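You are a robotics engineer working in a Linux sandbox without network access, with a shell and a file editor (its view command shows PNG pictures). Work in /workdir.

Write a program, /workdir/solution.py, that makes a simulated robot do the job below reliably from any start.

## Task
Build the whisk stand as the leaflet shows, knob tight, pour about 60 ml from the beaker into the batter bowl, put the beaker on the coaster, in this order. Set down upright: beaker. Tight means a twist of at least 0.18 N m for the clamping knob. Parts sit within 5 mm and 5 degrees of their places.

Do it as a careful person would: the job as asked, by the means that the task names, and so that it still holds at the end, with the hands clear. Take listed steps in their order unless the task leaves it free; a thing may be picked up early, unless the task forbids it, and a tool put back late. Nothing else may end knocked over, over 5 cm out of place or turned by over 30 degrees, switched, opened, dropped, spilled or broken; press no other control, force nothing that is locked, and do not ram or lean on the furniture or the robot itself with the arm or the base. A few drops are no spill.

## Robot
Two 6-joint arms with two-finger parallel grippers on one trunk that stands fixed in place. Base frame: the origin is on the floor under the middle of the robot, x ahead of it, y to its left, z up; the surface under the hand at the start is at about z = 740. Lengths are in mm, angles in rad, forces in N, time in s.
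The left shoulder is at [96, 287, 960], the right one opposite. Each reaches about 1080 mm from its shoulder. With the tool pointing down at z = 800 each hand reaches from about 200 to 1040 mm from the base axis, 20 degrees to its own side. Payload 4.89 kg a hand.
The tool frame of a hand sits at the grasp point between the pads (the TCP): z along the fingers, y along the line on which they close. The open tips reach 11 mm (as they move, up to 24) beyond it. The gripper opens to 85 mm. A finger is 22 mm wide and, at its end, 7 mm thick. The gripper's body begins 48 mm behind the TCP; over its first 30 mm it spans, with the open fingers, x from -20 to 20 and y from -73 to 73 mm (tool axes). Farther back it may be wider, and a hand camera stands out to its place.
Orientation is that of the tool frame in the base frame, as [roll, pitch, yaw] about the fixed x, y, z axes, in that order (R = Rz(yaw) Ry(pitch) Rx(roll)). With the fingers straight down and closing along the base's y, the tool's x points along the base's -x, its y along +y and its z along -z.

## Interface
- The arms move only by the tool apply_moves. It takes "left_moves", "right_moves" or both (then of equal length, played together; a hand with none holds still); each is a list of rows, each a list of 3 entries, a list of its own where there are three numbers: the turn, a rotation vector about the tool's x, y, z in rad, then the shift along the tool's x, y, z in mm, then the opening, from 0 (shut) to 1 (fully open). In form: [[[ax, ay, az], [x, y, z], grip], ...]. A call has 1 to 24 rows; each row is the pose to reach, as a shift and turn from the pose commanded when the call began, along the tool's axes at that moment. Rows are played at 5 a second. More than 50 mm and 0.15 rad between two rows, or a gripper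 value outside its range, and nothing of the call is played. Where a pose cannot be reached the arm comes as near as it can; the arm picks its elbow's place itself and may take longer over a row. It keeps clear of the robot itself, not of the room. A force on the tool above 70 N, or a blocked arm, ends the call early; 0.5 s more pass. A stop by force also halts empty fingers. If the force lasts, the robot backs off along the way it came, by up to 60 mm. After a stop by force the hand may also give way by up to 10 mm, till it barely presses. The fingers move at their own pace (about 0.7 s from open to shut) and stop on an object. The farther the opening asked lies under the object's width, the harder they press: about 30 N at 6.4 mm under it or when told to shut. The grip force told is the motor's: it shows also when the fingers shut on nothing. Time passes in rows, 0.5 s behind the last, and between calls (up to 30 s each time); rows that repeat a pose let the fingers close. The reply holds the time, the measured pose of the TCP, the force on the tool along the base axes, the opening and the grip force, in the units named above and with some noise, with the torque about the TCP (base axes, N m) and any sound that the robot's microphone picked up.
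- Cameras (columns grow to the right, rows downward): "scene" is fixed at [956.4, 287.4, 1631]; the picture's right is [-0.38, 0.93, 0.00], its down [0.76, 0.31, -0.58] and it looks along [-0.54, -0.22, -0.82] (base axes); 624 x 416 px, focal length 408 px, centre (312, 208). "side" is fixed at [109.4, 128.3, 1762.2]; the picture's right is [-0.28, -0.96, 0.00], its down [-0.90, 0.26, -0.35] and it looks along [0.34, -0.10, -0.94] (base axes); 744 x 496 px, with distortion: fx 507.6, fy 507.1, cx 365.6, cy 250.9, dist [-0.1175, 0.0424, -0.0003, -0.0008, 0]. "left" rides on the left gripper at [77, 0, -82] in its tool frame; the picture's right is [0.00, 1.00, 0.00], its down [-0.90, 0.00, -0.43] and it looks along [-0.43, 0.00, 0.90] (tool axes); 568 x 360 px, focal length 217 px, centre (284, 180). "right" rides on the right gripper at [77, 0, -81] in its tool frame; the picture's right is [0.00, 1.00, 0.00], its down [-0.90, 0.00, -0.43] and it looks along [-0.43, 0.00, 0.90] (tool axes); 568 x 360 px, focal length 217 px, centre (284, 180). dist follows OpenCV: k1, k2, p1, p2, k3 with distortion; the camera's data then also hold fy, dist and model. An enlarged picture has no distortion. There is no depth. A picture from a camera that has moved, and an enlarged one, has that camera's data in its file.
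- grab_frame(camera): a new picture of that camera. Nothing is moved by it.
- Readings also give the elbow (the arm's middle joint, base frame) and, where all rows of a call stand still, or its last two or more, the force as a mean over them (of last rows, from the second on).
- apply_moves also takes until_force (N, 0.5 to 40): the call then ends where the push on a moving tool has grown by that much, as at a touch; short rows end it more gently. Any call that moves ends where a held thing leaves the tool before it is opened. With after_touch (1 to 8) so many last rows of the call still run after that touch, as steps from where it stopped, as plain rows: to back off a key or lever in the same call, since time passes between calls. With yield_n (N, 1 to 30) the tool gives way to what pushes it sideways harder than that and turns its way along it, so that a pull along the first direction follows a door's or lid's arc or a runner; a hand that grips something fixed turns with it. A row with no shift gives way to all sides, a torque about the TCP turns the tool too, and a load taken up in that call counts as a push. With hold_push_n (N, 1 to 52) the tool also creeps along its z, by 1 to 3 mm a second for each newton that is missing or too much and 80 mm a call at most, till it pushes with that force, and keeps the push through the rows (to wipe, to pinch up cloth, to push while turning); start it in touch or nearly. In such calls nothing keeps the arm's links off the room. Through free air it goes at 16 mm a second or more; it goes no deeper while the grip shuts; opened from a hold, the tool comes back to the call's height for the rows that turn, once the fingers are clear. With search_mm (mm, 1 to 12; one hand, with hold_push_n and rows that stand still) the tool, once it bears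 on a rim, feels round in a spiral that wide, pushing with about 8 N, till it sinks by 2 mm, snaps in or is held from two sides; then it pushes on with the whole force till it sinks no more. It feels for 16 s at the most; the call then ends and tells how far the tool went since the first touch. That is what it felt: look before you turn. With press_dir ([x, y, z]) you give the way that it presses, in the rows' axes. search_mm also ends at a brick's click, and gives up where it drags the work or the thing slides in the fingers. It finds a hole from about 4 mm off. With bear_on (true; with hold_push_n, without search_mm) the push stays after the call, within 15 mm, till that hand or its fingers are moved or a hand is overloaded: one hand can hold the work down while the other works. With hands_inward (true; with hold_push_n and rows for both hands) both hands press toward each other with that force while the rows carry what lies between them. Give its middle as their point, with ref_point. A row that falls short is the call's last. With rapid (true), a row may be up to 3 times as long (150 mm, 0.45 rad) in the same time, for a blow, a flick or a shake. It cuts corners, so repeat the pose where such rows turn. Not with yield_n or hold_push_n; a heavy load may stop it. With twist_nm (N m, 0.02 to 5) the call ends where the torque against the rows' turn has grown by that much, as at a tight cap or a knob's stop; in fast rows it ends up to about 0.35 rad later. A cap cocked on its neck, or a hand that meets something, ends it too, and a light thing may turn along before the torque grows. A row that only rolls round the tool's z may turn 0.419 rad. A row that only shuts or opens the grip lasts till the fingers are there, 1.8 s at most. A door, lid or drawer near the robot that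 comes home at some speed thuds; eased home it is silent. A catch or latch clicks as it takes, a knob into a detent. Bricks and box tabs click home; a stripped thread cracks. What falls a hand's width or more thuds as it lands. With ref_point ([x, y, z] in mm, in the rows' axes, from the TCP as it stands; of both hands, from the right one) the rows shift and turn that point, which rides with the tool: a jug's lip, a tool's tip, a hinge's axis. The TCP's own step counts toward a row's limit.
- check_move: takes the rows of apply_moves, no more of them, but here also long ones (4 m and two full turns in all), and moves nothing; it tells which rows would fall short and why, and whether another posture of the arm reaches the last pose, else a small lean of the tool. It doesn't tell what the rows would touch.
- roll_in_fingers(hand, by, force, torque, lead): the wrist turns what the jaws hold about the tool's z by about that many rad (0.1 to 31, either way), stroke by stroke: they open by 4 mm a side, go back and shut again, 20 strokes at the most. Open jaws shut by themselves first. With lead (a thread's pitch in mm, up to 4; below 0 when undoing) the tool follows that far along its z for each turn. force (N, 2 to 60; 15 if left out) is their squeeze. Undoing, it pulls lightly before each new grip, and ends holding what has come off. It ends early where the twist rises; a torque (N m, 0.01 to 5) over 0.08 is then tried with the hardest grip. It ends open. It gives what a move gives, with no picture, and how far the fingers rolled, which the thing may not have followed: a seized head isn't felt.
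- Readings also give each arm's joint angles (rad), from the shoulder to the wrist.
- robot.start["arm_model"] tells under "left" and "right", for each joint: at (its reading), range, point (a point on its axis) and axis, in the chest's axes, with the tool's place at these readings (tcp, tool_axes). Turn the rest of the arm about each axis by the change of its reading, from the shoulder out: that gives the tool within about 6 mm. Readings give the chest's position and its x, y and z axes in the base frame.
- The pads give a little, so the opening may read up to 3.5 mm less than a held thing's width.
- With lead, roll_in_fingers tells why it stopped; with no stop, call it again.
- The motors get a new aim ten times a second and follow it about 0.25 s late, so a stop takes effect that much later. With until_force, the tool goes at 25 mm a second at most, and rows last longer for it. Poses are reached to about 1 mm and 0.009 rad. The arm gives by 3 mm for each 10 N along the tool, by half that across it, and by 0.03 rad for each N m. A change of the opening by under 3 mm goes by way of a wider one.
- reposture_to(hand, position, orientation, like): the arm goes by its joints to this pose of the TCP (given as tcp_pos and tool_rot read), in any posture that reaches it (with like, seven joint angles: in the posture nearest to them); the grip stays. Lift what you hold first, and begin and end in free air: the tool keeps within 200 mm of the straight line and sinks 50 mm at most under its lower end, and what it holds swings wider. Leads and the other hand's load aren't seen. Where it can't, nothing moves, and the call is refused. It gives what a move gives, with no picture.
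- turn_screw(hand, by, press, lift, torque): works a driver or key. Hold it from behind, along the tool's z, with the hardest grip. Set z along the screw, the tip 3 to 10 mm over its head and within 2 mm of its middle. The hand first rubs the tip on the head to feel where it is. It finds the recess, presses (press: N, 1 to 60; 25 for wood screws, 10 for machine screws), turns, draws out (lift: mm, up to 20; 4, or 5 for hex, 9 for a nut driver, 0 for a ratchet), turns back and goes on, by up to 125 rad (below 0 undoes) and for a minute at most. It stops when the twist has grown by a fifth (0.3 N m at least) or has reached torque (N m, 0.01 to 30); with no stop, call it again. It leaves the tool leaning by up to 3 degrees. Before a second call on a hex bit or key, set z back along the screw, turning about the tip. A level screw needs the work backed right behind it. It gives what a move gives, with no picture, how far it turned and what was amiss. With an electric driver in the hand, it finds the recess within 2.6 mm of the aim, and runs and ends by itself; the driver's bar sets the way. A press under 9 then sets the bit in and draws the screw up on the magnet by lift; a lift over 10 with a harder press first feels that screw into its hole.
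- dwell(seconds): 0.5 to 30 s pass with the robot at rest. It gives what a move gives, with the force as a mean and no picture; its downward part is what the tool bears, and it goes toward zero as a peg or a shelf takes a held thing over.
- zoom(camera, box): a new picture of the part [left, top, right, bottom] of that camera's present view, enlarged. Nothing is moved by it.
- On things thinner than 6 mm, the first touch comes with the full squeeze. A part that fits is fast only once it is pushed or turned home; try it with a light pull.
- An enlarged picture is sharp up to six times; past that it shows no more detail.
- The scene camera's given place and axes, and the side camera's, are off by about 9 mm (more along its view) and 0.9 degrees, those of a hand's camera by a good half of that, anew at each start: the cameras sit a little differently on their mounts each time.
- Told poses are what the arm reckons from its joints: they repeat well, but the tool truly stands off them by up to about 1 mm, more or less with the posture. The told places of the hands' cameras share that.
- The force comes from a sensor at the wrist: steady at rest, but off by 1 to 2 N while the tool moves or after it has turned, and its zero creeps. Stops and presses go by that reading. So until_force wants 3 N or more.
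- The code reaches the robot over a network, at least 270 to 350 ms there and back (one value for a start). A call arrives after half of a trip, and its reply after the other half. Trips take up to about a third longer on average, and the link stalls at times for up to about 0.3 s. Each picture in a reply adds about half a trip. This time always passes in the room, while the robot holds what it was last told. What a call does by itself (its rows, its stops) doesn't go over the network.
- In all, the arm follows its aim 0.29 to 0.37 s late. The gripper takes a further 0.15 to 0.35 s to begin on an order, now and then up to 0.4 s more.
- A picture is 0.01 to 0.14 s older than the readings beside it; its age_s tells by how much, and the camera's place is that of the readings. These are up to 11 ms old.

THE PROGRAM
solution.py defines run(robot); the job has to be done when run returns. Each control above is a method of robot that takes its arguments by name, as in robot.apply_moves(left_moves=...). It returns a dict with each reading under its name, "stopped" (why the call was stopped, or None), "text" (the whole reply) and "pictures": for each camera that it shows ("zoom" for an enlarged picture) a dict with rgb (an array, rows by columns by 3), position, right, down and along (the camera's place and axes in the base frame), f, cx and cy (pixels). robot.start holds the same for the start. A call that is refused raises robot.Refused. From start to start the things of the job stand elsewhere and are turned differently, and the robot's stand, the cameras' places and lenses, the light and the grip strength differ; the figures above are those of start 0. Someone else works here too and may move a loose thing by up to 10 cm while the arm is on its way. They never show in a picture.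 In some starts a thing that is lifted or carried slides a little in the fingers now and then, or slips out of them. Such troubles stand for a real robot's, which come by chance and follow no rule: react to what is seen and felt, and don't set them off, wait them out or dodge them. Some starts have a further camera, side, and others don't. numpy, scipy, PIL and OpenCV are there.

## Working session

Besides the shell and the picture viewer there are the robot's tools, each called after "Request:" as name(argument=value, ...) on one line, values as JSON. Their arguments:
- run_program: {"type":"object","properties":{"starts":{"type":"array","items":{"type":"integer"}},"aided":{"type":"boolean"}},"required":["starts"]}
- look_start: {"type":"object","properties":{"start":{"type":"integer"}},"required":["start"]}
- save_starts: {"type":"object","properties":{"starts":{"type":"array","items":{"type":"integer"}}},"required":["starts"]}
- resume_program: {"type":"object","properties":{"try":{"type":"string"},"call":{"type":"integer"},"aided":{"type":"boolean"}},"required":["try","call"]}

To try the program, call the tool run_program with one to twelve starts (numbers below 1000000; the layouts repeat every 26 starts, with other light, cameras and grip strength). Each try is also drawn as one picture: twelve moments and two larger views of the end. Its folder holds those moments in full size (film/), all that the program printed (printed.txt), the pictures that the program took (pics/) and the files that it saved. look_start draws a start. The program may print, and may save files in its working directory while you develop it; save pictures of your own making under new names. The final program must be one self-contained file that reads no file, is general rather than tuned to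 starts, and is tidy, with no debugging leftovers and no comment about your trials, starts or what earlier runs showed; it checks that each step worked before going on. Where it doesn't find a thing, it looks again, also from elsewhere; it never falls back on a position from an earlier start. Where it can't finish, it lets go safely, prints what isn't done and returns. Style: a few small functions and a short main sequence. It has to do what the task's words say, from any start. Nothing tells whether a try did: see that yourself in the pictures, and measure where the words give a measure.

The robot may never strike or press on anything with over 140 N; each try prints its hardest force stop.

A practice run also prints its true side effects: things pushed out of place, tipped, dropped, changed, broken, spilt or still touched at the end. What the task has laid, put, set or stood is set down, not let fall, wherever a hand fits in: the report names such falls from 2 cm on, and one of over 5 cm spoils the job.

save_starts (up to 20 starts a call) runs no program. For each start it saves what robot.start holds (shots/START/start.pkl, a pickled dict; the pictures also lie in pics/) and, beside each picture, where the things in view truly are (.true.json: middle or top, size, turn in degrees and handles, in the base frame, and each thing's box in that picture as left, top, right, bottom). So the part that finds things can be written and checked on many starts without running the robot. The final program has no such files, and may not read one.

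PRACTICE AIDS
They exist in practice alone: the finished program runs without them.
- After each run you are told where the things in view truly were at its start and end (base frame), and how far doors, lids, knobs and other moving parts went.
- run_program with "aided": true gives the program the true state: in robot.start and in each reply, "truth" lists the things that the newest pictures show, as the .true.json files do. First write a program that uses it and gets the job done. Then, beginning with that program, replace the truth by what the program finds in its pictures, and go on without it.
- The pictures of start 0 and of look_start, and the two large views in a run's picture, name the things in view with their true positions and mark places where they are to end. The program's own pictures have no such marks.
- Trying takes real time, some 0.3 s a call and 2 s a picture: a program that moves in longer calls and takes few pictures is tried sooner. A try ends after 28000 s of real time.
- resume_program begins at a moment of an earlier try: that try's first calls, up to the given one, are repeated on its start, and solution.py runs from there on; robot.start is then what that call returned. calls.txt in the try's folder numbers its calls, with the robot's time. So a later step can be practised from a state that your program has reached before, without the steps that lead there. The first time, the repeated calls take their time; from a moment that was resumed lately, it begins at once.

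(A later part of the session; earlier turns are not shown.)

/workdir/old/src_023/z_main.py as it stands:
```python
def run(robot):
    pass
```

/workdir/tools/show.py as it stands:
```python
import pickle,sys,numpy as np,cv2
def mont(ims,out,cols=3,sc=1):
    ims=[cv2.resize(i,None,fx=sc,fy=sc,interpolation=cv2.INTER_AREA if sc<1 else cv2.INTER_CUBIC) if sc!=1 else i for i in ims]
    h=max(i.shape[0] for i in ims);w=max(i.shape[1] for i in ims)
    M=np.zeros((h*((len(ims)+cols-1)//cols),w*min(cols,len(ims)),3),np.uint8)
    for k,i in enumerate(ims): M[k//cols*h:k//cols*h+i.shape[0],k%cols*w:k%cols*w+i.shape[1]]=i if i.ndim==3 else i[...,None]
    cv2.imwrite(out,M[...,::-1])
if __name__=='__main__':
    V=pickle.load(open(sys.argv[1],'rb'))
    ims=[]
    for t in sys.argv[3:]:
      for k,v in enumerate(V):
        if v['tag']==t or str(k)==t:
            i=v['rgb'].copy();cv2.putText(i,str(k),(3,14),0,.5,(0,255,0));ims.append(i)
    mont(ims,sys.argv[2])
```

```bash
cd /workdir && cat src/h_grip.py
```

```text
# ---------------------------------------------------------------- gripping

Grip = collections.namedtuple("Grip", "pose width depth cost")

# Where the pads meet each thing: point, width, how far the tips reach past it, tilts off its axis, cost.
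PINCHES = {
    COLUMN: [((0, 0, 129), 14, 7, [0], 0), ((0, 0, 78), 20, 2.5, [45, 60], 0.3),
             ((0, 0, 55), 20, 4, [60, 75], 1), ((0, 0, 90), 20, 6, [90], 1)],
    BOWL: [((0, 70.5, 64), 4.4, 11, [0], 0)],
    ARM: [((-3, 0, 11), 34, 7, [0], 0), ((-45, 0, 11), 24, 7, [0], 0.7),
          ((0, 0, 13), 34, 4, [20, 40], 1), ((-55, 0, 13), 24, 4, [20, 40], 1.5)],
    KNOB: [((0, 0, 18), 30, 8, [0], 0)],
    WHISK: [((0, 0, 135), 51.8, 9, [0], 0), ((0, 0, 136), 51.8, 6, [30, 45, 60, 75], 0.3),
            ((0, 0, 136), 51.8, 15, [90], 0.3), ((0, 0, 79), 12.6, 8, [90], 3)],
    MOTOR: [((0, 0, 56), 48, 15, [45, 60, 75, 90], 0), ((0, 0, 105), 22, 4, [0], 3)],
    BATTERY: [((0, 0, 26), 46.6, 12, [0, 25, 45], 0), ((0, 0, 22), 46.6, 14, [65, 90], 0.3)],
    BEAKER: [((0, 0, 62), 53, 20, [52, 60], 0)]}


def grips(thing):
    """The ways to hold a thing, as poses of the tool in its frame."""
    sky = np.arctan2(thing.pose[2, 1], thing.pose[2, 0])
    headings = around(max(thing.fold, 2)) if thing.fold else sky + around(24)
    for point, width, depth, tilts, cost in PINCHES[thing]:
        for heading, tilt in itertools.product(headings, rad(tilts)):
            for flip in around(2 if (tilt and thing is not BEAKER) or thing is BOWL else 1):
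                lean = turn(x=-0.18) if thing is BOWL else turn(y=-tilt)
                spot = shift(*point) @ turn(z=heading) if thing is ARM else turn(z=heading) @ shift(*point)
                seen_end_on = flip > 0 and thing in (COLUMN, MOTOR)
                tool = spot @ lean @ turn(z=flip) @ DOWN @ shift(z=depth - tip_z(width))
                yield Grip(tool, width, depth, cost + seen_end_on)


def pick_cost(hand, thing, grip):
    """The cost of taking the thing so, and the opening to come with."""
    pose = thing.pose @ grip.pose
    if pose[2, 2] > -0.3:
        return np.inf, 0
    shut = strain(hand, pose, grip.width, [thing])
    best = np.inf, 0
    for spare in (26, 16, 9) if shut < np.inf else ():
        opening = grip.width + spare
        way = max(strain(hand, shift(z=z) @ pose, opening, [] if z else [thing]) for z in (0, 18, 50))
        best = min(best, (grip.cost + max(shut, way) + 10 / spare, opening))
    return best


def choose(hands, thing, plan, limit=np.inf):
    """The best hand, grip and opening, counting the cost of what plan(hand, grip) does after the pick."""
    picks = [(*pick_cost(hand, thing, grip), hand, grip) for hand in hands for grip in grips(thing)]
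    least, best = limit, None
    for cost, opening, hand, grip in sorted(picks, key=lambda pick: pick[0]):
        total = cost + plan(hand, grip)[0] if cost + 0.5 < least else np.inf
        if total < least:
            least, best = total, (hand, grip, opening)
    return best


def facing(grip):
    """The heading of the fingers round the thing's axis."""
    return np.arctan2(grip.pose[1, 2], grip.pose[0, 2])


def pads(grip):
    """Where the pads meet the thing, in the tool's frame."""
    return shift(z=tip_z(grip.width) - grip.depth)


def holder(hands, thing):
    return next((hand for hand in hands if hand.held is thing), None)


def present_grip(hand):
    return hand.pinch._replace(pose=inv(hand.hold))


def close_view(hand, thing):
    return hand.look(place(thing.pose, thing.skin))


def best_fit(thing, views, slack, frame, tries=0, drops=(0,)):
    """The best of the fits that begin at the thing's pose, that far below it and, so often, a little off it."""
    nudges = np.random.default_rng(1).normal(size=(tries, 6)) * np.minimum(slack, (5, 5, 5, *[5 / thing.radius] * 3))
    moves = [shift(z=-drop) for drop in drops] + [frame @ step(nudge) @ inv(frame) for nudge in nudges]
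    rough = [fit(thing, move @ thing.pose, views, slack, (7, 4, 2.5), frame) for move in moves]
    score = functools.partial(likeness, thing, views=views)
    starts = [thing.pose] + sorted(rough, key=score)[-3:]
    return max((fit(thing, start, views, slack, (3, 2, 1.2, 0.8), frame) for start in starts), key=score)


def refit(thing, views, slack=None):
    """Corrects the thing's pose, if the last view shows it about there."""
    pose = best_fit(thing, views, slack or thing.slack, shift(*thing.centre), 10)
    if likeness(thing, pose, views[-1:]) < LIKE_ENOUGH:
        raise lost(thing)
    thing.pose = pose


def examine(hand, thing, grip):
    """Close views of the thing from both sides of a grip."""
    park(hand.other)
    hand.grip, views, pose = 1.0, [], thing.pose @ grip.pose
    for side in (-80, 80):
        spots = (shift(*side * unit(pose[:3, 1] * [1, 1, 0]) + z * UP) @ pose @ shift(z=-40) for z in range(60, 300, 40))
        spot = next((spot for spot in spots if room_at(hand, spot) > 26), None)
        if spot is not None:
            travel(hand, spot)
        views.append(close_view(hand, thing))
    return views


def grasp(hand, thing, grip, opening, views):
    hand.grip = min(opening / 85, 1.0)
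    travel(hand, shift(z=45) @ thing.pose @ grip.pose)
    refit(thing, views + [close_view(hand, thing)])
    if hand.go(thing.pose @ grip.pose, until_force=8)["stopped"]:
        raise lost(thing, "is blocked by something")
    hand.open_to(0)
    if not max(grip.width - 5, 1.1) < hand.opening < grip.width + 4:
        hand.open_to(opening)
        raise lost(thing, "was missed")
    hold = inv(hand.pose) @ thing.pose
    hand.held, hand.hold = thing, shift(y=(inv(grip.pose) - hold)[1, 3]) @ hold
    hand.pinch, hand.heard = grip, ""


def fetch(hands, thing, plan):
    """Picks the thing up, unless it is held already; gives the hand and what is planned for it."""
    hand = holder(hands, thing)
    if not hand:
        choice = choose(hands, thing, plan)
        if not choice:
            raise lost(thing, "cannot be taken")
        hand, grip, opening = choice
        views = examine(hand, thing, grip)
        refit(thing, views)
        grasp(hand, thing, grip, opening, views)
        taken_at = hand.pose
        hand.go(shift(z=30) @ taken_at, 6)
        check_hold(hand)
        if shaky(hand):
            set_down(hand, taken_at)
            raise Trouble(f"the {thing.name} slid in the fingers")
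    return hand, plan(hand, present_grip(hand))[1]


def check_hold(hand):
    """Sees how the thing sits in the fingers now, and gives the view of it."""
    thing, frame = hand.held, hand.pose @ pads(hand.pinch)
    thing.pose = hand.pose @ hand.hold
    views = [close_view(hand, thing)]
    firm = best_fit(thing, views, FIRM, frame)
    slid = best_fit(thing, views, RIM_HELD if thing is BOWL else PINCHED, frame, 50, range(0, 45, 5))
    thing.pose = slid if likeness(thing, slid, views) > 1.25 * likeness(thing, firm, views) else firm
    hand.hold = inv(hand.pose) @ thing.pose
    return views[0]


def shaky(hand):
    """Whether the held thing has slid too far to work with."""
    slide, core = hand.pinch.pose @ hand.hold, (hand.pinch.pose @ pads(hand.pinch))[2, 3] * UP
    return norm(place(slide, core) - core) > (3 if hand.held is KNOB else 10) or angle(slide[:3, 2], UP) > 0.25


def carry(hand, goal):
    """Takes the held thing to the goal and gives a view of it there."""
    park(hand.other)
    travel(hand, goal)
    view = check_hold(hand)
    if shaky(hand):
        raise Trouble(f"the {hand.held.name} slid in the fingers")
    return view


def set_down(hand, goal):
    hand.go(shift(z=-12) @ goal, 2.5, until_force=4)
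    release(hand)


def release(hand):
    """Opens the fingers and draws them off upward."""
    hand.held.pose, hand.held, hand.pinch = hand.pose @ hand.hold, None, present_grip(hand)
    hand.open_to(hand.pinch.width + 20)
    hand.go(shift(z=55) @ hand.pose)
```

```bash
cd /workdir && cat src/i_build.py
```

```text
# ---------------------------------------------------------------- building the stand

# What each part rests on and where, how high up on the part that is, how deep it goes in,
# and how far short of that a light push may leave it.
Seat = collections.namedtuple("Seat", "base point height depth proud")
SEATS = {
    COLUMN: Seat(FOOT, (SOCKET_X, 0, 16), 0, 36, 5), BOWL: Seat(FOOT, (SEAT_X, 0, 16), 0, 8, 8),
    ARM: Seat(COLUMN, (0, 0, 120), 0, 30, 5), KNOB: Seat(COLUMN, (0, 0, 140), 0, 10, 9),
    WHISK: Seat(ARM, (RING_X, 0, 20), 122, 122, 5), MOTOR: Seat(WHISK, (0, 0, 144), 0, 12, 7),
    BATTERY: Seat(MOTOR, (0, 0, 100), 0, 12, 7), BEAKER: Seat(COASTER, (0, 0, 8), 0, 10, 8)}
KNOB_PITCH, KNOB_TORQUE, PAD_GIVE = 1.25, 0.3, 2


def seat(thing, above=0):
    base, point, height, *_ = SEATS[thing]
    return upright(base.pose @ shift(*point)) @ shift(z=above - height)


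def plan_seat(thing, hand, grip):
    """The cost and the best heading of the thing at its seat."""
    if grip.pose[2, 3] < SEATS[thing].height:
        return np.inf, 0
    return min((strain(hand, seat(thing) @ turn(z=heading) @ grip.pose, grip.width + 20, [thing]), heading)
               for heading in around(thing.fold or 12))


def plan_aside(thing, hand, grip):
    """The cost and the tool's pose for putting the thing on the bare table."""
    lying = thing is WHISK or (thing in (COLUMN, MOTOR, BATTERY) and grip.pose[2, 2] > -0.35)
    attitude = turn(y=rad(87) * lying) @ turn(z=-facing(grip)) @ shift(*-thing.middle)
    tool = shift(z=-place(attitude, thing.skin)[:, 2].min()) @ attitude @ grip.pose
    spots = [spot for spot in BARE_SPOTS if gaps(np.array([[*spot, 90]]), [thing])[1:].min() > 0]
    spots.sort(key=lambda spot: norm(spot - hand.base))
    poses = [shift(*spot) @ turn(z=heading) @ tool for spot in spots[:18:3] for heading in around(12)]
    costs = [max(strain(hand, shift(z=z) @ pose, grip.width + 26, [thing]) for z in (0, 100)) for pose in poses]
    return min([(np.inf, None), *zip(costs, poses)], key=lambda way: way[0])


def put_aside(hands, thing):
    plan = functools.partial(plan_aside, thing)
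    hand, goal = fetch(hands, thing, plan)
    if goal is None:
        raise Trouble(f"there is no room for the {thing.name}")
    park(hand.other)
    travel(hand, shift(z=40) @ goal)
    set_down(hand, goal)


def apart(a, b):
    return a.distance(a.pose, place(b.pose, b.skin)).min()


def make_room(hands, thing, plan):
    """Puts aside what is held in vain, a whisk that rests on the work, and what keeps the hands from the thing."""
    for hand in hands:
        if hand.held and (hand.held is not thing or shaky(hand) or plan(hand, present_grip(hand))[0] == np.inf):
            put_aside(hands, hand.held)
    loose = [part for part in (COLUMN, ARM, KNOB, WHISK, MOTOR, BATTERY) if part.pose is not None and not part.seated]
    if WHISK in loose and thing is not WHISK and min(apart(thing, WHISK), apart(FOOT, WHISK)) < 4:
        put_aside(hands, WHISK)
    for part in sorted(loose, key=functools.partial(apart, thing)):
        if holder(hands, thing) or apart(thing, part) > 80 or choose(hands, thing, plan, 7):
            break
        if choose(hands, part, functools.partial(plan_aside, part)):
            put_aside(hands, part)


def vantage(hand):
    """A pose near the held thing's seat from which the camera sees that seat past the thing."""
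    thing = hand.held
    base, depth = SEATS[thing].base, SEATS[thing].depth
    mouth = place(seat(thing, depth + 2), [(20 * np.cos(a), 20 * np.sin(a), 0) for a in around(12)])
    over = seat(thing, depth + 32) @ inv(hand.hold)

    def cost(pose):
        thing.pose, hand.wide.told = pose @ hand.hold, pose @ hand.bracket
        u, v = (hand.wide.project(mouth)[0] / hand.wide.centre).T
        seen = (abs(u - 1) < 0.9) & (abs(v - 0.6) < 0.55) & base.shows(base.pose, mouth, hand.wide.pose[:3, 3])
        return norm(pose - over) / 100 - 5 * seen.mean() + strain(hand, pose, hand.opening, [thing])

    offsets = [(r * np.cos(a), r * np.sin(a)) for r in (40, 70, 120) for a in around(8)]
    poses = sorted((shift(*offset) @ over for offset in offsets), key=cost)
    return next((pose for pose in poses if room_at(hand, pose) > 15), over)


def align(hand):
    """Brings the held thing just over its seat, looking at both on the way."""
    thing = hand.held
    base, depth = SEATS[thing].base, SEATS[thing].depth
    carry(hand, vantage(hand))
    refit(base, [close_view(hand, base)], SETTLED)
    hand.go(seat(thing, depth + 25) @ inv(hand.hold))
    check_hold(hand)
    hand.go(seat(thing, depth + 4) @ inv(hand.hold), 10, until_force=8)


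def lower(hand, force):
    """Lowers the held thing until it bears with that force; gives its height over its seat."""
    def height():
        return (hand.pose @ hand.hold - seat(hand.held))[2, 3]

    hand.go(shift(z=-height() - 6 - force / 3) @ hand.pose, 3, until_force=force)
    return 0 if "snap" in hand.heard else height()


def insert(hand):
    proud = SEATS[hand.held].proud
    if lower(hand, 8) > proud:
        hand.play([hand.pose], hold_push_n=10, search_mm=5, press_dir=(-hand.pose[2, :3]).tolist())
        if lower(hand, 5) > proud + 1:
            raise Trouble(f"the {hand.held.name} does not go in")


def tighten(hand):
    """Screws the held knob down; one that jams early is undone again."""
    rolled = 0
    for _ in range(5):
        reply = hand.read(hand.robot.roll_in_fingers(hand=hand.name, by=25, lead=KNOB_PITCH, torque=KNOB_TORQUE))
        rolled += reply["fingers rolled"]
        if reply["stopped"]:
            break
    if rolled < 15 or "torque" not in str(reply["stopped"]):
        hand.read(hand.robot.roll_in_fingers(hand=hand.name, by=-min(rolled + 3, 31), lead=-KNOB_PITCH))
        raise Trouble("the knob does not screw down")


def press_home(hand, thing):
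    """Presses on the thing's top with shut fingers."""
    top = shift(*place(thing.pose, (0, 0, thing.skin[:, 2].max() + tip_z(0))))
    pose = min((top @ turn(z=heading) @ DOWN for heading in around(8)), key=lambda pose: strain(hand, pose, 0, [thing]))
    travel(hand, shift(z=40) @ pose)
    hand.open_to(0)
    hand.go(shift(z=-25) @ pose, 3, until_force=42)
    hand.go(shift(z=55) @ hand.pose)


def check_seat(hand, thing):
    """Looks whether the thing sits in its place; the bowl is slid to the middle of its ring."""
    thing.pose = seat(thing)
    for _ in range(4):
        views = examine(hand, thing, hand.pinch)
        refit(thing, views, FLAT)
        miss = (seat(thing) - thing.pose)[:3, 3]
        if thing is not BOWL or norm(miss[:2]) < 2:
            break
        grasp(hand, thing, hand.pinch, hand.pinch.width + 20, views)
        hand.go(shift(*miss[:2] + PAD_GIVE * unit(miss[:2])) @ hand.pose, 2)
        release(hand)
        thing.pose = upright(thing.pose)
    if norm(miss) > (15 if thing is BEAKER else 5):
        raise Trouble(f"the {thing.name} sits {norm(miss):.0f} mm off")
    thing.seated = True


def mount(thing, hands):
    plan = functools.partial(plan_seat, thing)
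    make_room(hands, thing, plan)
    hand, heading = fetch(hands, thing, plan)
    hand.hold = hand.hold @ turn(z=-heading)
    align(hand)
    insert(hand)
    if thing is KNOB:
        tighten(hand)
    if thing in (MOTOR, BATTERY):
        lower(hand, 28)
    release(hand)
    if thing in (MOTOR, BATTERY) and "snap" not in hand.heard:
        press_home(hand, thing)
    check_seat(hand, thing)
```

```bash
cd /workdir && cat src/j_pour.py src/z_main.py; cat tools/hooks.py tools/mk.sh tools/lg.sh tmp/nopour.py
```

```text
# ---------------------------------------------------------------- pouring

POUR_ML, ML_PER_MM = 60, 1.5
# The batter is thick: what stays in the beaker, as a level, depends on how far it is tipped.
STAYING_LEVELS, TILTS = (17.5, 24, 30.5, 47), rad((108, 102, 96, 84))


def pouring(plan, tilt):
    """The beaker's pose, tipped that far with its lip over the bowl."""
    bearing, aim, spin = plan
    lip = shift(-50, 0, 75.5 + np.interp(tilt, rad([0, 20, 65]), [105, 100, 55]))
    return seat(BOWL) @ turn(z=bearing) @ lip @ turn(z=aim) @ turn(y=tilt) @ shift(-26, 0, -85) @ turn(z=spin)


def plan_pour(known, hand, grip):
    """The cost, the side from which the beaker is tipped, the way that it points and how the hand holds it."""
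    def cost(plan):
        worst = 0
        for tilt in rad([108, 0, 55, 30, 80]):
            worst = max(worst, strain(hand, pouring(plan, tilt) @ tool, grip.width, [BEAKER]))
            skin = np.pad(place(pouring(plan, tilt), BEAKER.skin[:150]), ((0, 0), (0, 1)))
            room = gaps(skin, [BEAKER]).min() if worst < np.inf else 0
            if room < 6:
                return np.inf
            worst = max(worst, 25 / room)
        return worst

    tool, key = turn(z=-facing(grip)) @ grip.pose, (hand, *grip.pose[2].round(2))
    if key not in known:
        plans = itertools.product(rad(range(-75, 76, 15)), rad(range(-80, 81, 20)), rad([-65, -55, 55, 65]))
        known[key] = *min((cost(plan), plan) for plan in plans), plan_seat(BEAKER, hand, grip)[0]
    tipping, (bearing, aim, spin), setting_down = known[key]
    return tipping + setting_down, (bearing, aim, spin - facing(grip))


def level(view, contrast):
    """The height of the lowest edge of that contrast on the near wall of the beaker."""
    eye = place(inv(BEAKER.pose), view.pose[:3, 3])
    heights, bearings = np.arange(8, 84, 0.5)[:, None], np.linspace(-0.6, 0.6, 25)
    spokes = np.exp(1j * (np.arctan2(eye[1], eye[0]) + bearings)) * (22 + heights / 30)
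    jump = 0
    for slant in range(-12, 13, 2):
        wall = place(BEAKER.pose, np.dstack([spokes.real, spokes.imag, heights + slant * bearings]))
        shade = np.log(sample(view.rgb, view.project(wall)[0]) + 15)
        sharp, lasting = shade[9:-5] - shade[5:-9], shade[14:] - shade[:-14]
        jump = np.maximum(jump, norm(np.median([sharp, lasting], axis=2), axis=2).min(0))
    first = np.argmax(jump > min(contrast, 0.6 * jump.max()))
    return np.average(heights[7:-7, 0][first:first + 5], weights=jump[first:first + 5] + 1e-9)


def flatten_coaster(hands):
    """Pushes a coaster that rocks on the board's edge a little farther onto the board."""
    at = place(inv(BOARD.pose), COASTER.centre)[:2]
    way = BOARD.pose[:2, :2] @ (np.clip(at, [-350, -140], [350, 140]) - at)
    if 11 < norm(way) < 42:
        frame = shift(*COASTER.pose[:2, 3], TABLE_Z + 3 + tip_z(40)) @ turn(z=np.arctan2(way[1], way[0]))
        ways = [(hand, frame @ shift(-62) @ turn(z=flip) @ DOWN) for hand in hands for flip in around(2)]
        hand, pose = min(ways, key=lambda way: strain(*way, 40))
        before = COASTER.centre
        refit(COASTER, examine(hand, COASTER, Grip(inv(COASTER.pose) @ pose, 40, 0, 0)))
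        hand.grip, pose = 40 / 85, shift(*(COASTER.centre - before)[:2]) @ pose
        travel(hand, shift(z=30) @ pose)
        hand.go(pose, until_force=8)
        hand.go(shift(*way + 11 * unit(way)) @ hand.pose, 3, until_force=8)
        hand.go(shift(*-5 * unit(way), 55) @ hand.pose)
        COASTER.pose = shift(*COASTER.centre[:2] + way, TABLE_Z + 8)


def pour(hands):
    planner = functools.partial(plan_pour, {})
    make_room(hands, BEAKER, planner)
    hand, plan = fetch(hands, BEAKER, planner)
    now = level(carry(hand, pouring(plan, 0) @ inv(hand.hold)), 0.08 if BEAKER.full else 0.25)
    BEAKER.full = BEAKER.full or now
    aim = wanted = BEAKER.full - POUR_ML / ML_PER_MM
    for _ in range(3):
        if now > wanted + 5:
            tilts = np.linspace(0, np.interp(aim, STAYING_LEVELS, TILTS), 21)
            poses = [pouring(plan, tilt) @ inv(hand.hold) for tilt in tilts]
            hand.play(poses[1:])
            hand.robot.dwell(seconds=5)
            reached = min(range(len(poses)), key=lambda k: norm(rotvec(inv(hand.pose) @ poses[k])))
            hand.play(poses[reached::-1])
            now = level(check_hold(hand), 0.08)
            aim -= (now - wanted) / 2
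    print(f"About {(BEAKER.full - now) * ML_PER_MM:.0f} ml are poured.")


# ---------------------------------------------------------------- the job

def attempt(hands, action, needed):
    """Tries the action a few times, backing off and looking round between the tries."""
    for tried in range(5):
        try:
            seek(hands, needed, 40 * (tried % 3))
            action(hands)
            return True
        except (Trouble, hands[0].robot.Refused) as trouble:
            print(f"Trouble: {trouble}.")
            back_off(hands)
    return False


def back_off(hands):
    for hand in hands:
        with contextlib.suppress(Trouble):
            if hand.pose[2, 3] < 1000 or room_at(hand, hand.pose) < 25:
                hand.go(shift(z=max(50, 1000 - hand.pose[2, 3])) @ hand.pose, until_force=25)


def withdraw(hands):
    """Puts down what is still held and takes the hands clear."""
    for hand in hands:
        with contextlib.suppress(Trouble):
            if hand.held:
                put_aside(hands, hand.held)
            park(hand)


def run(robot):
    hands = Hand(robot, "right"), Hand(robot, "left")
    hands[0].other, hands[1].other = hands[::-1]
    steps = [("look round", survey, [])]
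    steps += [(f"fit the {part.name}", functools.partial(mount, part), [FOOT, part]) for part in list(SEATS)[:-1]]
    steps += [("lay the coaster flat", flatten_coaster, [FOOT, BOARD, COASTER]),
              ("pour", pour, [FOOT, BEAKER, COASTER]),
              ("put the beaker on the coaster", functools.partial(mount, BEAKER), [FOOT, BEAKER, COASTER])]
    while steps and attempt(hands, *steps[0][1:]):
        steps.pop(0)
    withdraw(hands)
    print("Not done: " + ", ".join(name for name, *_ in steps) if steps else "Done.")


# ================= development hooks
import pickle, time, os, traceback, glob
np.set_printoptions(precision=2, suppress=True, linewidth=200)
cv2.setNumThreads(1)
def six(T): return np.r_[T[:3,3],np.degrees(rotvec(T))]
NAMES={'board':'yellow backdrop board','leaflet':'whisk stand leaflet','column rest':'column rest','whisk holder':'whisk holder','coaster':'coaster','foot':'whisk stand foot','column':'steel column','bowl':'batter bowl','holder arm':'holder arm','knob':'clamping knob','whisk':'geared whisk','motor':'blender motor','battery':'battery pack','beaker':'beaker'}
class Spy:
    def __init__(s,robot): s.r=robot;s.n=0;s.start=robot.start;s.Refused=robot.Refused;s.truth={};s.clock=robot.start.get('clock',0);s.hands=None;s.last={}
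    def __getattr__(s,name):
        def call(**k):
            s.dump()
            r=getattr(s.r,name)(**k);s.n+=1
            if 'clock' in r: s.clock=r['clock'];s.last={a:b for a,b in r.items() if a not in('pictures','truth')}
            T=r.get('truth')
            if T:
                for t in (T['things'] if isinstance(T,dict) and 'things' in T else T): s.truth[t['name']]=t
            if name not in('zoom','grab_frame'):
                h=k.get('hand') or ('left' if 'left_moves' in k else 'right')
                o={a:(np.round(b,2).tolist() if not isinstance(b,(str,bool)) else b) for a,b in k.items() if not a.endswith('moves')}
                txt=' | '.join(l for l in r['text'].splitlines() if not l.startswith(('left_','right_','clock','chest','left joints','right joints','left joint','right joint')) and l.strip())
                m=k.get(h+'_moves')
                log(f"#{s.n} {s.clock:.0f}s {name[:5]} {h[0]} n={len(m) if m else ''} g={m[-1][2]*85 if m else -1:.0f} {o or ''} p={r.get(h+'_tcp_pos')} F={r.get(h+'_wrist_force')} M={r.get(h+'_moment')} op={r.get(h+'_opening')} {txt[:500]}")
            return r
        return call
    def dump(s):
        if s.hands:
            os.makedirs('state',exist_ok=True)
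            pickle.dump(dict(last=s.last,truth=s.truth,spots=list(BARE_SPOTS),things={t.name:{k:v for k,v in vars(t).items() if k in('pose','seated','full')} for t in THINGS},hands=[{k:(v.name if k=='held' and v else tuple(v) if isinstance(v,tuple) else v) for k,v in vars(h).items() if k not in('robot','other','wide')} for h in s.hands]),open(f'state/{s.n}.pkl','wb'))
LOG=[]
def log(*a):
    if not LOG: LOG.append(open('log.txt','w'))
    print(*a,file=LOG[0],flush=True)
def err(t):
    g=SPY.truth.get(NAMES[t.name])
    return f"err {t.centre-g['centre']} tilt {np.degrees(angle(t.pose[:3,2],UP)):.1f}/{g['tilt']} yaw {np.degrees(np.arctan2(t.pose[1,0],t.pose[0,0])):.1f}/{g['yaw']}" if g and t.pose is not None else ''
_look=Hand.look
def look(s,points=None):
    v=_look(s,points);os.makedirs('views',exist_ok=True)
    pickle.dump(dict(v.picture,cam=s.name,tool=s.pose,opening=s.opening),open(f'views/{SPY.n}.pkl','wb'));v.n=SPY.n
    return v
Hand.look=look
_vi=View.__init__
def vi(s,picture,hand): _vi(s,picture,hand);s.picture=picture;s.n=0
View.__init__=vi
_fit=best_fit;_like=likeness;QUIET=[0];SHOT=[0]
def best_fit(thing,views,slack,frame,*more):
    p=_fit(thing,views,slack,frame,*more);pose=thing.pose
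    if not QUIET[0] and len(views)<6:
        f=shift(*place(pose,thing.middle)) if frame is None else frame
        old,thing.pose=thing.pose,p
        log(f'   fit {thing.name} v{[v.n for v in views]} like {_like(thing,p,views[-1:]):.2f} moved',six(inv(f)@p@inv(pose)@f),'at',p[:3,3],err(thing));thing.pose=old
        v=views[-1];im=np.clip(v.rgb,0,255).astype(np.uint8)
        for u,w in np.rint(v.project(thing.edges(p,v.pose[:3,3])[0])[0]).astype(int):
            if 0<=u<im.shape[1]-1 and 0<=w<im.shape[0]-1 and v.free[w,u]: im[w:w+2,u:u+2]=(0,255,0)
        cv2.putText(im,str(v.n),(3,14),0,.5,(255,0,0));cv2.imwrite(f'views/{v.n}.jpg',im[...,::-1])
    return p
def wrap(name,quiet=False,show=None):
    if name not in globals(): return
    f=globals()[name]
    def g(*a,**k):
        t=time.process_time();QUIET[0]+=quiet
        try: r=f(*a,**k)
        except Trouble as e: log('!!',name,e);raise
        finally: QUIET[0]-=quiet
        log(f'>> {name}',[x.name for x in a if hasattr(x,'name')],f'cpu {time.process_time()-t:.1f}',show(r,a) if show else '')
        return r
    globals()[name]=g
def shw(ts,views=None): return ''.join(f"\n      {t.name} {None if t.pose is None else six(t.pose)} {'%.2f'%_like(t,t.pose,views) if views and t.pose is not None else ''} {err(t)}" for t in ts)
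wrap('find',True,lambda r,a:shw(a[0],a[1]))
wrap('survey',False,lambda r,a:str([six(h.mount) for h in a[0]]))
wrap('choose',False,lambda r,a:r and f'{r[0].name} grip {six(r[1].pose)} w {r[1].width} open {r[2]} posture {r[0].posture(a[1].pose@r[1].pose)}')
for _n in ('fetch','mount','pour','tighten','insert','put_aside','press_home','flatten_coaster','back_off'): wrap(_n)
wrap('level',False,lambda r,a:f'v{a[0].n} {r:.1f}');wrap('lower',False,lambda r,a:f'{r:.1f}');wrap('check_seat',False,lambda r,a:f'miss {(a[1].pose-seat(a[1]))[:3,3]}')
wrap('check_hold',False,lambda r,a:f'{a[0].held.name} hold {six(a[0].hold)} {err(a[0].held)}')
def restore(robot,folder,n):
    S=pickle.load(open(f'/workdir/runs/{folder}/state/{n}.pkl','rb'));now=robot.start
    robot.start=pickle.load(open(f'/workdir/runs/{folder}/start.pkl','rb'));pickle.dump(robot.start,open('start.pkl','wb'))
    hands=[Hand(robot,h['name']) for h in S['hands']];hands[0].other,hands[1].other=hands[::-1]
    BARE_SPOTS[:]=S.get('spots',[])
    for t in THINGS: vars(t).update(S['things'][t.name])
    for h,d in zip(hands,S['hands']):
        vars(h).update(d);h.held={t.name:t for t in THINGS}.get(h.held)
        if d.get('pinch'): h.pinch=Grip(*d['pinch'])
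    for h in hands: h.read(S['last'])
    robot.n=n;robot.hands=hands;robot.last=S['last']
    return hands
_hi=Hand.__init__
def hi(s,robot,name):
    _hi(s,robot,name);robot.hands=(robot.hands or [])+[s]
Hand.__init__=hi
_run=run
def run(robot):
    global SPY
    SPY=Spy(robot)
    if 'arm_model' in robot.start and robot.start.get('clock',1)==0: pickle.dump(dict(robot.start),open('start.pkl','wb'))
    try: globals().get('trial',_run)(SPY)
    except Exception: log(traceback.format_exc());print(traceback.format_exc()[-150:])
    SPY.dump();log('end',SPY.clock,'cpu',time.process_time())
#!/bin/bash
# mk.sh [final | trial.py]
cd /workdir
if [ "$1" = final ]; then cat src/*.py > solution.py; else cat src/*.py tools/hooks.py $1 > solution.py; fi
python3 -c "import runpy;runpy.run_path(\"solution.py\")"
#!/bin/bash
# lg.sh RUN FROM TO : compact log between two patterns
sed -n "/$2/,/${3:-^end}/p" /workdir/runs/$1/log.txt | grep -v "g=85  p.*op=8[0-9.]* $" | grep -v ">> \(fetch\|insert\|check_hold\|back_off\)" | sed -e 's/stopped in row.*as much as was asked.*/STOP/' -e 's/apply //' -e 's/ yaw .*//' -e "s/{'until_force': /{/" -e 's/ M=\[[^]]*\]//' -e 's/  */ /g' -e 's/ posture.*//' | uniq | cut -c1-${4:-210}
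TILTS=rad((20,20,20,20))
_lv=level
def level(v,c): _lv(v,c);return 65 if c>.1 else 25
```

```bash
cd /workdir && grep -n "Trouble" runs/025_start9/printed.txt runs/025_start16/printed.txt; tools/lg.sh 025_start9 "flatten_coaster" "" 200 | head -120
```

```text
runs/025_start9/printed.txt:1:Trouble: the bowl slipped out.
runs/025_start9/printed.txt:2:Trouble: the whisk sits 5 mm off.
runs/025_start9/printed.txt:3:Trouble: the left arm finds no clear way.
runs/025_start9/printed.txt:4:Trouble: the battery is not where it was.
runs/025_start9/printed.txt:5:Trouble: the beaker slid in the fingers.
runs/025_start9/printed.txt:6:Trouble: the beaker slid in the fingers.
runs/025_start9/printed.txt:7:Trouble: the beaker is not where it was.
runs/025_start9/printed.txt:8:Trouble: the beaker slid in the fingers.
runs/025_start9/printed.txt:9:Trouble: the beaker is not where it was.
runs/025_start16/printed.txt:1:Trouble: the holder arm sits 6 mm off.
runs/025_start16/printed.txt:2:Trouble: the battery slipped out.
runs/025_start16/printed.txt:3:Trouble: the beaker slid in the fingers.
runs/025_start16/printed.txt:4:Trouble: the beaker is not where it was.
runs/025_start16/printed.txt:6:Trouble: the beaker slid in the fingers.
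>> flatten_coaster [] cpu 0.0 
>> choose ['beaker'] cpu 6.5 right grip [ -0.05 -0.44 62.35 -89.56 100.8 43.68] w 53 open 79
 fit beaker v[341, 343] like 0.57 moved [-2.09 -2.93 -1.99 -0.17 0.91 5.81] at [440.48 323.7 749.23] err [-1.23 -1.08 0.73] tilt 0.5/0
#344 1056s r n=8 g=79 p=[440.7, 324.1, 855.7] F=[0.7, 0.0, -2.1] op=79.2 
 fit beaker v[341, 343, 345] like 0.53 moved [ 0.09 -0.16 0.31 0.2 -0.25 0. ] at [440.76 323.68 749.54] err [-1.14 -1.23 1.04] tilt 0.2/0
#346 1060s r n=4 g=79 {8} p=[441.4, 323.8, 812.6] F=[-0.3, 0.6, -0.2] op=79.2 
#347 1063s r n=2 g=0 p=[441.6, 323.8, 812.6] F=[-0.1, 0.4, -0.4] op=53.3 
#348 1065s r n=6 g=0 p=[440.7, 323.3, 842.2] F=[-0.5, 0.3, -2.1] op=53.3 
 fit beaker v[349] like 0.33 moved [-0.46 0.09 0.23 -0.02 -0.18 0.02] at [440.18 323.84 779.35] err [-0.65 -1.21 0.85] tilt 0.2/0
 fit beaker v[349] like 0.38 moved [ 0.72 0.13 -1.54 -0.01 -3.53 0.02] at [440.16 325.39 779.61] err [-0.7 -2.15 1.03] tilt 3.4/0
#350 1073s r n=24 g=0 p=[628.9, 233.7, 1080.6] F=[-1.9, 0.1, -1.2] op=53.3 
#351 1077s r n=14 g=0 p=[560.7, 165.7, 922.9] F=[-2.0, 0.8, -0.1] op=53.3 
 fit beaker v[352] like 0.33 moved [-0.27 -0.17 -0.12 0.03 -0.01 -0.04] at [561.4 165.08 860.34] err [0.22 0.28 1.84] tilt 0.3/0
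 fit beaker v[352] like 0.43 moved [14.42 -0.61 10.61 0.08 -6.12 -0.11] at [565.11 160.19 842.56] err [ 0.97 -1.19 -16.22] tilt 6.4/0
!! pour the beaker slid in the fingers
#353 1082s r n=5 g=0 {25} p=[560.9, 166.3, 1000.1] F=[0.1, 0.4, -2.5] op=53.3 
#354 1089s r n=24 g=0 p=[793.9, -87.2, 1186.4] F=[0.3, 0.2, -2.7] op=52.6 
#355 1094s r n=24 g=0 p=[819.8, -389.3, 1198.6] F=[0.8, 0.5, -3.0] op=52.6 
#356 1098s r n=15 g=0 p=[772.0, -444.1, 861.1] F=[0.0, 0.3, -2.7] op=52.6 
#357 1104s r n=22 g=0 {4} p=[772.1, -444.0, 808.9] F=[1.5, -0.9, -2.2] op=52.6 
#358 1105s r n=2 g=73 p=[772.1, -444.0, 808.9] F=[0.5, -0.5, -0.2] op=73.4 
#359 1107s r n=4 g=73 p=[772.1, -444.1, 863.9] F=[0.2, -0.7, -0.6] op=73.4 
>> put_aside ['beaker'] cpu 0.5 
>> choose ['beaker'] cpu 1.3 right grip [ 0.01 -0.44 62.35 -97.7 95.06 47.65] w 53 open 79
 fit beaker v[361, 363] like 0.47 moved [-9.57 0.12 12.94 0.28 0.04 -1.75] at [ 760.59 -444.39 741.22] err [-1.45 -0.35 0.72] tilt 0.1/0
#364 1118s r n=7 g=79 p=[760.0, -444.5, 847.9] F=[0.9, -0.6, -0.9] op=79.2 
 fit beaker v[361, 363, 365] like 0.50 moved [-0.51 0.11 0.17 0.12 0.06 3.11] at [ 760.04 -444.2 741.38] err [-1.96 -0.24 0.88] tilt 0.1/0
#366 1122s r n=4 g=79 {8} p=[760.1, -444.1, 803.5] F=[0.0, 0.1, 0.5] op=79.2 
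#367 1124s r n=2 g=0 p=[760.1, -444.3, 803.8] F=[-0.1, 0.1, 0.7] op=53.6 
#368 1126s r n=7 g=0 p=[760.4, -444.1, 833.6] F=[-0.1, 0.2, -2.0] op=53.6 
 fit beaker v[369] like 0.29 moved [-0.14 0.15 0. -0.01 -0.03 0.01] at [ 760.34 -444.08 771.29] err [-2.59 -0.12 1.79] tilt 0.2/0
 fit beaker v[369] like 0.37 moved [13.19 0.36 12.31 -0.04 -6.47 0.05] at [ 768.64 -442.55 753.53] err [ 1. 0.64 -16.23] tilt 6.3/0
#370 1131s r n=18 g=0 {4} p=[759.9, -443.9, 803.9] F=[-1.0, -0.6, 0.7] op=53.6 STOP
#371 1133s r n=2 g=73 p=[759.9, -443.9, 803.9] F=[-0.7, -0.2, 0.7] op=73.4 
#372 1135s r n=4 g=73 p=[759.5, -443.7, 859.4] F=[0.1, 0.3, 0.1] op=73.4 
!! fetch the beaker slid in the fingers
!! pour the beaker slid in the fingers
#373 1142s r n=9 g=73 {25} p=[759.2, -443.9, 999.9] F=[-0.1, 0.8, -0.8] op=73.4 
>> choose ['beaker'] cpu 2.4 right grip [ -0.33 0.3 62.35 47.24 120.87 -23.04] w 53 open 79
 fit beaker v[376, 378] like 0.25 moved [-1.26 -0.29 -0.42 -2.51 7.41 5.72] at [ 761.39 -444.32 723.17] err [ 0.24 0.54 -17.35] tilt 1.7/0
!! fetch the beaker is not where it was
!! pour the beaker is not where it was
#379 1163s r n=8 g=85 {25} p=[840.5, -464.6, 990.3] F=[0.6, -0.7, 1.1] op=85.3 right hand out of reach, approached as far as the arm can: row 7 (row 7: joint 3 at its end (1 is at the shoulder); short
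>> find [] cpu 11.0 
 beaker [ 763.61 -442.32 743.09 1.25 -0.83 0.01] 0.45 err [0.99 0.71 2.57] tilt 1.5/0
>> choose ['beaker'] cpu 2.4 right grip [ -0.37 0.25 62.35 37.33 123.58 -18.21] w 53 open 79
 fit beaker v[408, 410] like 0.51 moved [-2.25 0.47 -1.76 -1.26 0.91 5.62] at [ 760.64 -442.76 741.31] err [-1.26 1.18 0.81] tilt 0.1/0
#411 1260s r n=9 g=79 p=[760.6, -442.8, 848.9] F=[1.2, -0.7, -2.0] op=79.2 
 fit beaker v[408, 410, 412] like 0.52 moved [-0.11 0.02 0.08 0.07 -0.12 -0. ] at [ 760.62 -442.69 741.38] err [-1.37 1.2 0.88] tilt 0.1/0
#413 1265s r n=4 g=79 {8} p=[760.6, -442.5, 803.9] F=[0.4, -1.1, 0.2] op=79.2 
#414 1267s r n=2 g=0 p=[760.6, -442.5, 804.1] F=[0.2, -1.1, 0.3] op=52.6 
#415 1269s r n=6 g=0 p=[761.0, -443.0, 834.0] F=[-0.2, -0.2, -2.2] op=52.6 
 fit beaker v[416] like 0.32 moved [-0.18 0.28 0.26 -0.03 -0.12 0.04] at [ 761.62 -443.02 771.26] err [-1.45 0.91 1.76] tilt 0.1/0
 fit beaker v[416] like 0.41 moved [12.76 0.37 12.39 0.05 -6.36 -0.06] at [ 768.97 -447.04 753.95] err [ 1.88 -0.85 -15.81] tilt 6.3/0
#417 1274s r n=18 g=0 {4} p=[760.5, -442.1, 804.0] F=[0.4, 0.3, 0.6] op=52.6 STOP
#418 1276s r n=2 g=73 p=[760.5, -442.1, 804.0] F=[-0.4, 0.1, 1.0] op=73.4 
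#419 1278s r n=4 g=73 p=[760.7, -442.3, 858.8] F=[-0.1, 0.0, 0.1] op=73.4 
!! fetch the beaker slid in the fingers
!! pour the beaker slid in the fingers
#420 1285s r n=9 g=73 {25} p=[760.9, -442.0, 1000.5] F=[0.6, 0.0, -0.3] op=73.4 
>> choose ['beaker'] cpu 2.8 right grip [ -0.03 -0.44 62.35 -92.46 98.84 45.1 ] w 53 open 79
 fit beaker v[423, 425] like 0.21 moved [-2.91 -0. 0.05 5.3 5.35 -1.26] at [ 761.62 -442.21 723.78] err [ -0.52 -0.93 -16.76] tilt 2.3/0
!! fetch the beaker is not where it was
!! pour the beaker is not where it was
#426 1306s r n=8 g=85 {25} p=[681.3, -476.6, 999.9] F=[-0.6, -0.7, 0.6] op=85.3 
end 1310.6 cpu 174.984789721
```

```bash
cd /workdir && cat tools/dev.py tools/v.py tools/ed.py tools/dry.py
```

```text
import os
os.environ['OPENBLAS_NUM_THREADS']='1'
import sys,pickle,time,glob,types
sys.path.insert(0,'/workdir/tools')
for _f in sorted(glob.glob('/workdir/src/[a-y]_*.py')): exec(compile(open(_f).read(),_f,'exec'))
from show import mont
from tr import truth
np.set_printoptions(precision=2,suppress=True,linewidth=200)
class FakeHand:
    def __init__(s,n): s.name=n;s.mount=np.eye(4)
def six(T): return np.r_[T[:3,3],np.degrees(rotvec(T))]
def draw(view,pairs,sc=2,crop=False,col=(0,255,0)):
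    im=cv2.resize(np.clip(view.rgb,0,255).astype(np.uint8),None,fx=sc,fy=sc,interpolation=cv2.INTER_CUBIC)
    A=[]
    for th,pose in pairs:
        if pose is None: continue
        p,_=view.project(th.edges(pose,view.pose[:3,3])[0]);p=(p+.5)*sc-.5;A.append(p)
        for u,v in np.rint(p).astype(int):
            if 0<=u<im.shape[1]-1 and 0<=v<im.shape[0]-1: im[v:v+1+(sc>1.5),u:u+1+(sc>1.5)]=col
    if crop:
        A=np.vstack(A);lo=np.maximum(A.min(0)-15,0).astype(int);hi=np.maximum((A.max(0)+15).astype(int),lo+5)
        im=im[lo[1]:hi[1],lo[0]:hi[0]]
        if im.size==0: im=np.zeros((5,5,3),np.uint8)
    return im
NAMES={'board':'yellow backdrop board','leaflet':'whisk stand leaflet','column rest':'column rest','whisk holder':'whisk holder','coaster':'coaster','foot':'whisk stand foot','column':'steel column','bowl':'batter bowl','holder arm':'holder arm','knob':'clamping knob','whisk':'geared whisk','motor':'blender motor','battery':'battery pack','beaker':'beaker'}
def mkviews(P,H):
    V=[]
    for p in P:
        h=H[p['cam']];h.pose=p['tool'];h.opening=p.get('opening',85);V.append(View(p,h))
    return V
def load(s):
    P=pickle.load(open(sorted(glob.glob(f'/workdir/runs/00[5789]_start{s}/views.pkl'))[0],'rb'))[:12]
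    H={h:FakeHand(h) for h in('right','left')};M,F=pickle.load(open(f'/workdir/tmp/found{s}.pkl','rb'))
    for h in H:H[h].mount=M[h]
    for t in THINGS:t.pose=F[t.name]
    return mkviews(P,H),H
def crop(v,c,r=110,n=200):
    (u,w),d=v.project(np.array(c,float));k=r*v.f/d
    return cv2.warpAffine(np.clip(v.rgb,0,255).astype(np.uint8),np.array([[2*k/n,0,u-k],[0,2*k/n,w-k]]),(n,n),flags=cv2.WARP_INVERSE_MAP|cv2.INTER_CUBIC)
def state(run,n):
    S=pickle.load(open(f'/workdir/runs/{run}/state/{n}.pkl','rb'));H={}
    for d in S['hands']: H[d['name']]=h=FakeHand(d['name']);vars(h).update(d)
    for t in THINGS: vars(t).update(S['things'][t.name])
    return H
def rviews(run,ns,H): return mkviews([pickle.load(open(f'/workdir/runs/{run}/views/{n}.pkl','rb')) for n in ns],H)
class FakeRobot:
    def __init__(s,start): s.start=start
def real_hands(run,n):
    S=pickle.load(open(f'/workdir/runs/{run}/state/{n}.pkl','rb'))
    robot=FakeRobot(pickle.load(open(f'/workdir/runs/{run}/start.pkl','rb')))
    hands=[Hand(robot,h['name']) for h in S['hands']];hands[0].other,hands[1].other=hands[::-1]
    for t in THINGS: vars(t).update(S['things'][t.name])
    for h,d in zip(hands,S['hands']):
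        vars(h).update(d);h.held={t.name:t for t in THINGS}.get(h.held)
        if d.get('pinch'): h.pinch=Grip(*d['pinch'])
    for h in hands: h.read(S['last'])
    return hands

def why(hand,pose,opening,but=()):
    slack,arm=hand.arm(pose);g=gripper_at(pose,opening);B=np.vstack([arm,g])
    if slack<.05: return -200+slack,'reach'
    R=[((B[:,2]-TABLE_Z-B[:,3]).min(),'table'),(gaps(B,THINGS)[1],'trunk'),(ball_gap(arm[:10],g[-14:]),'self'),(ball_gap(np.vstack([arm, g[-14:]]), hand.other.parked)-60,'other')]
    for t in THINGS:
        if t.pose is not None and t not in but:
            d=t.distance(t.pose,B[:,:3])-B[:,3];k=d.argmin();R.append((d[k],t.name+str(place(inv(pose),B[k,:3]).round())))
    return min(R)
def explain(hands,thing,plan):
    R=[]
    for h in hands:
        for g in grips(thing):
            p=thing.pose@g.pose
            if p[2,2]>-.3: continue
            w=min([why(h,p,g.width,[thing])]+[why(h,shift(z=z)@p,g.width+9,[] if z else [thing]) for z in (0,18,50)])
            R.append((round(w[0],1),w[1],h.name,six(g.pose).round().tolist(),round(p[2,2],2),round(plan(h,g)[0],1) if w[0]>-15 else 0))
    print('EXPLAIN',thing.name,six(thing.pose))
    for r in sorted(R,reverse=True)[:8]: print('   ',*r)
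import sys,glob,cv2,pickle,os
sys.path.insert(0,'/workdir/tools')
from show import mont
I=[]
for a in sys.argv[1:]:
    if 'start' in a: d=glob.glob('/workdir/runs/'+a)[-1];continue
    raw=a.endswith('r');n=a.rstrip('r')
    if not raw and os.path.exists(f'{d}/views/{n}.jpg'): I.append(cv2.imread(f'{d}/views/{n}.jpg')[...,::-1])
    else:
        i=pickle.load(open(f'{d}/views/{n}.pkl','rb'))['rgb'].copy();cv2.putText(i,n,(3,14),0,.5,(255,0,0));I.append(i)
mont(I,'/workdir/tmp/a.png',3 if len(I)!=4 else 2)
def sub(p,*pairs):
    s=open(p).read()
    for a,b in zip(pairs[::2],pairs[1::2]):
        assert a in s,(p,a)
        s=s.replace(a,b)
    open(p,'w').write(s)
exec(open('/workdir/tools/dev.py').read());exec(open('/workdir/src/z_main.py').read())
class Dry:
    class Refused(Exception): pass
    def __init__(s,start): s.start=start;s.r={k:v for k,v in start.items() if k!='pictures'};s.t=0;s.width=0
    def apply_moves(s,**k):
        n='left' if 'left_moves' in k else 'right';rows=k[n+'_moves'];s.t+=len(rows)*.2+.9
        T=shift(*s.r[n+'_tcp_pos'])@turn(*Rotation.from_euler('xyz',s.r[n+'_tool_rot']).as_rotvec());last=np.eye(4)
        for a,p,g in rows:
            W=shift(*p)@turn(*a);d=inv(last)@W;last=W
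            assert norm(d[:3,3])<=50 and norm(rotvec(d))<=.15,'row too long'
        T=T@W;s.r.update({n+'_tcp_pos':T[:3,3],n+'_tool_rot':Rotation.from_matrix(T[:3,:3]).as_euler('xyz'),n+'_opening':g*85 or s.width,'text':'heard: snap','stopped':None})
        return s.r
    def dwell(s,**k): pass
Hand.look=lambda s,p=None:None
def refit(*a): pass
def check_hold(h): h.held.pose=h.pose@h.hold
def tighten(h): pass
def lower(h,f): h.go(seat(h.held)@inv(h.hold));return 0
def level(v,c): return 65 if c>.1 else 25
_choose=choose
def choose(hands,thing,plan,*a):
    t=time.process_time()
    r=_choose(hands,thing,plan,*a)
    if not r:
        if thing not in SEEN and 'X' in os.environ: SEEN.append(thing);explain(hands,thing,plan)
        OUT.append(f'NO {thing.name}');return r
    h,g,o=r;h.robot.width=g.width;p=plan(h,g)
    OUT.append(f"{thing.name[:4]}:{h.name[0]} t{np.degrees(np.arccos(np.clip(-g.pose[2,2],-1,1))):.0f} {pick_cost(h,thing,g)[0]:.1f}+{p[0]:.1f}"+(f' cpu{time.process_time()-t:.0f}' if time.process_time()-t>2 else '')+(f' {np.degrees([*p[1][:2],p[1][2]+facing(g)]).round()}' if thing is BEAKER else ''))
    return r
def seek(*a): pass
_route=route
def route(hand,goal):
    try: return _route(hand,goal)
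    except Trouble:
        if 'r' not in SEEN:
            SEEN.append('r');print('ROUTE',hand.name,hand.held and hand.held.name)
            for p in (hand.pose,goal): print('   ',p[:3,3],hand.posture(p),[(round(room_at(hand,shift(z=z)@p)),why(hand,shift(z=z)@p,max(hand.opening,85*hand.grip),[hand.held])[1]) for z in (0,22,44,66,100,150,200,300)])
        raise
for s in sys.argv[1:] or (0,1,2,3,4,6,7,9,10,11,12,13,16,17,18,19):
    M,F=pickle.load(open(f'/workdir/tmp/found{s}.pkl','rb'));OUT=[];SEEN=[]
    f=f'/workdir/tmp/spots{s}.pkl'
    if not os.path.exists(f): pickle.dump(Cues(load(s)[0],high=(1170,640,TABLE_Z+8)).bare_spots(),open(f,'wb'))
    BARE_SPOTS[:]=pickle.load(open(f,'rb'))
    def survey(hands):
        for t in THINGS:t.pose=F[t.name];t.seated=False;t.full=None
    R=Dry(pickle.load(open(f'/workdir/shots/{int(s)%20}/start.pkl','rb')));t=time.process_time()
    run(R);print(s,len(BARE_SPOTS),'spots',f'{R.t:.0f}s cpu {time.process_time()-t:.0f}',' | '.join(OUT),flush=True)
```

```bash
cd /workdir && python3 tools/v.py 025_start9 349r 349 352r 352 369r 369
```

```text
(no output)
```

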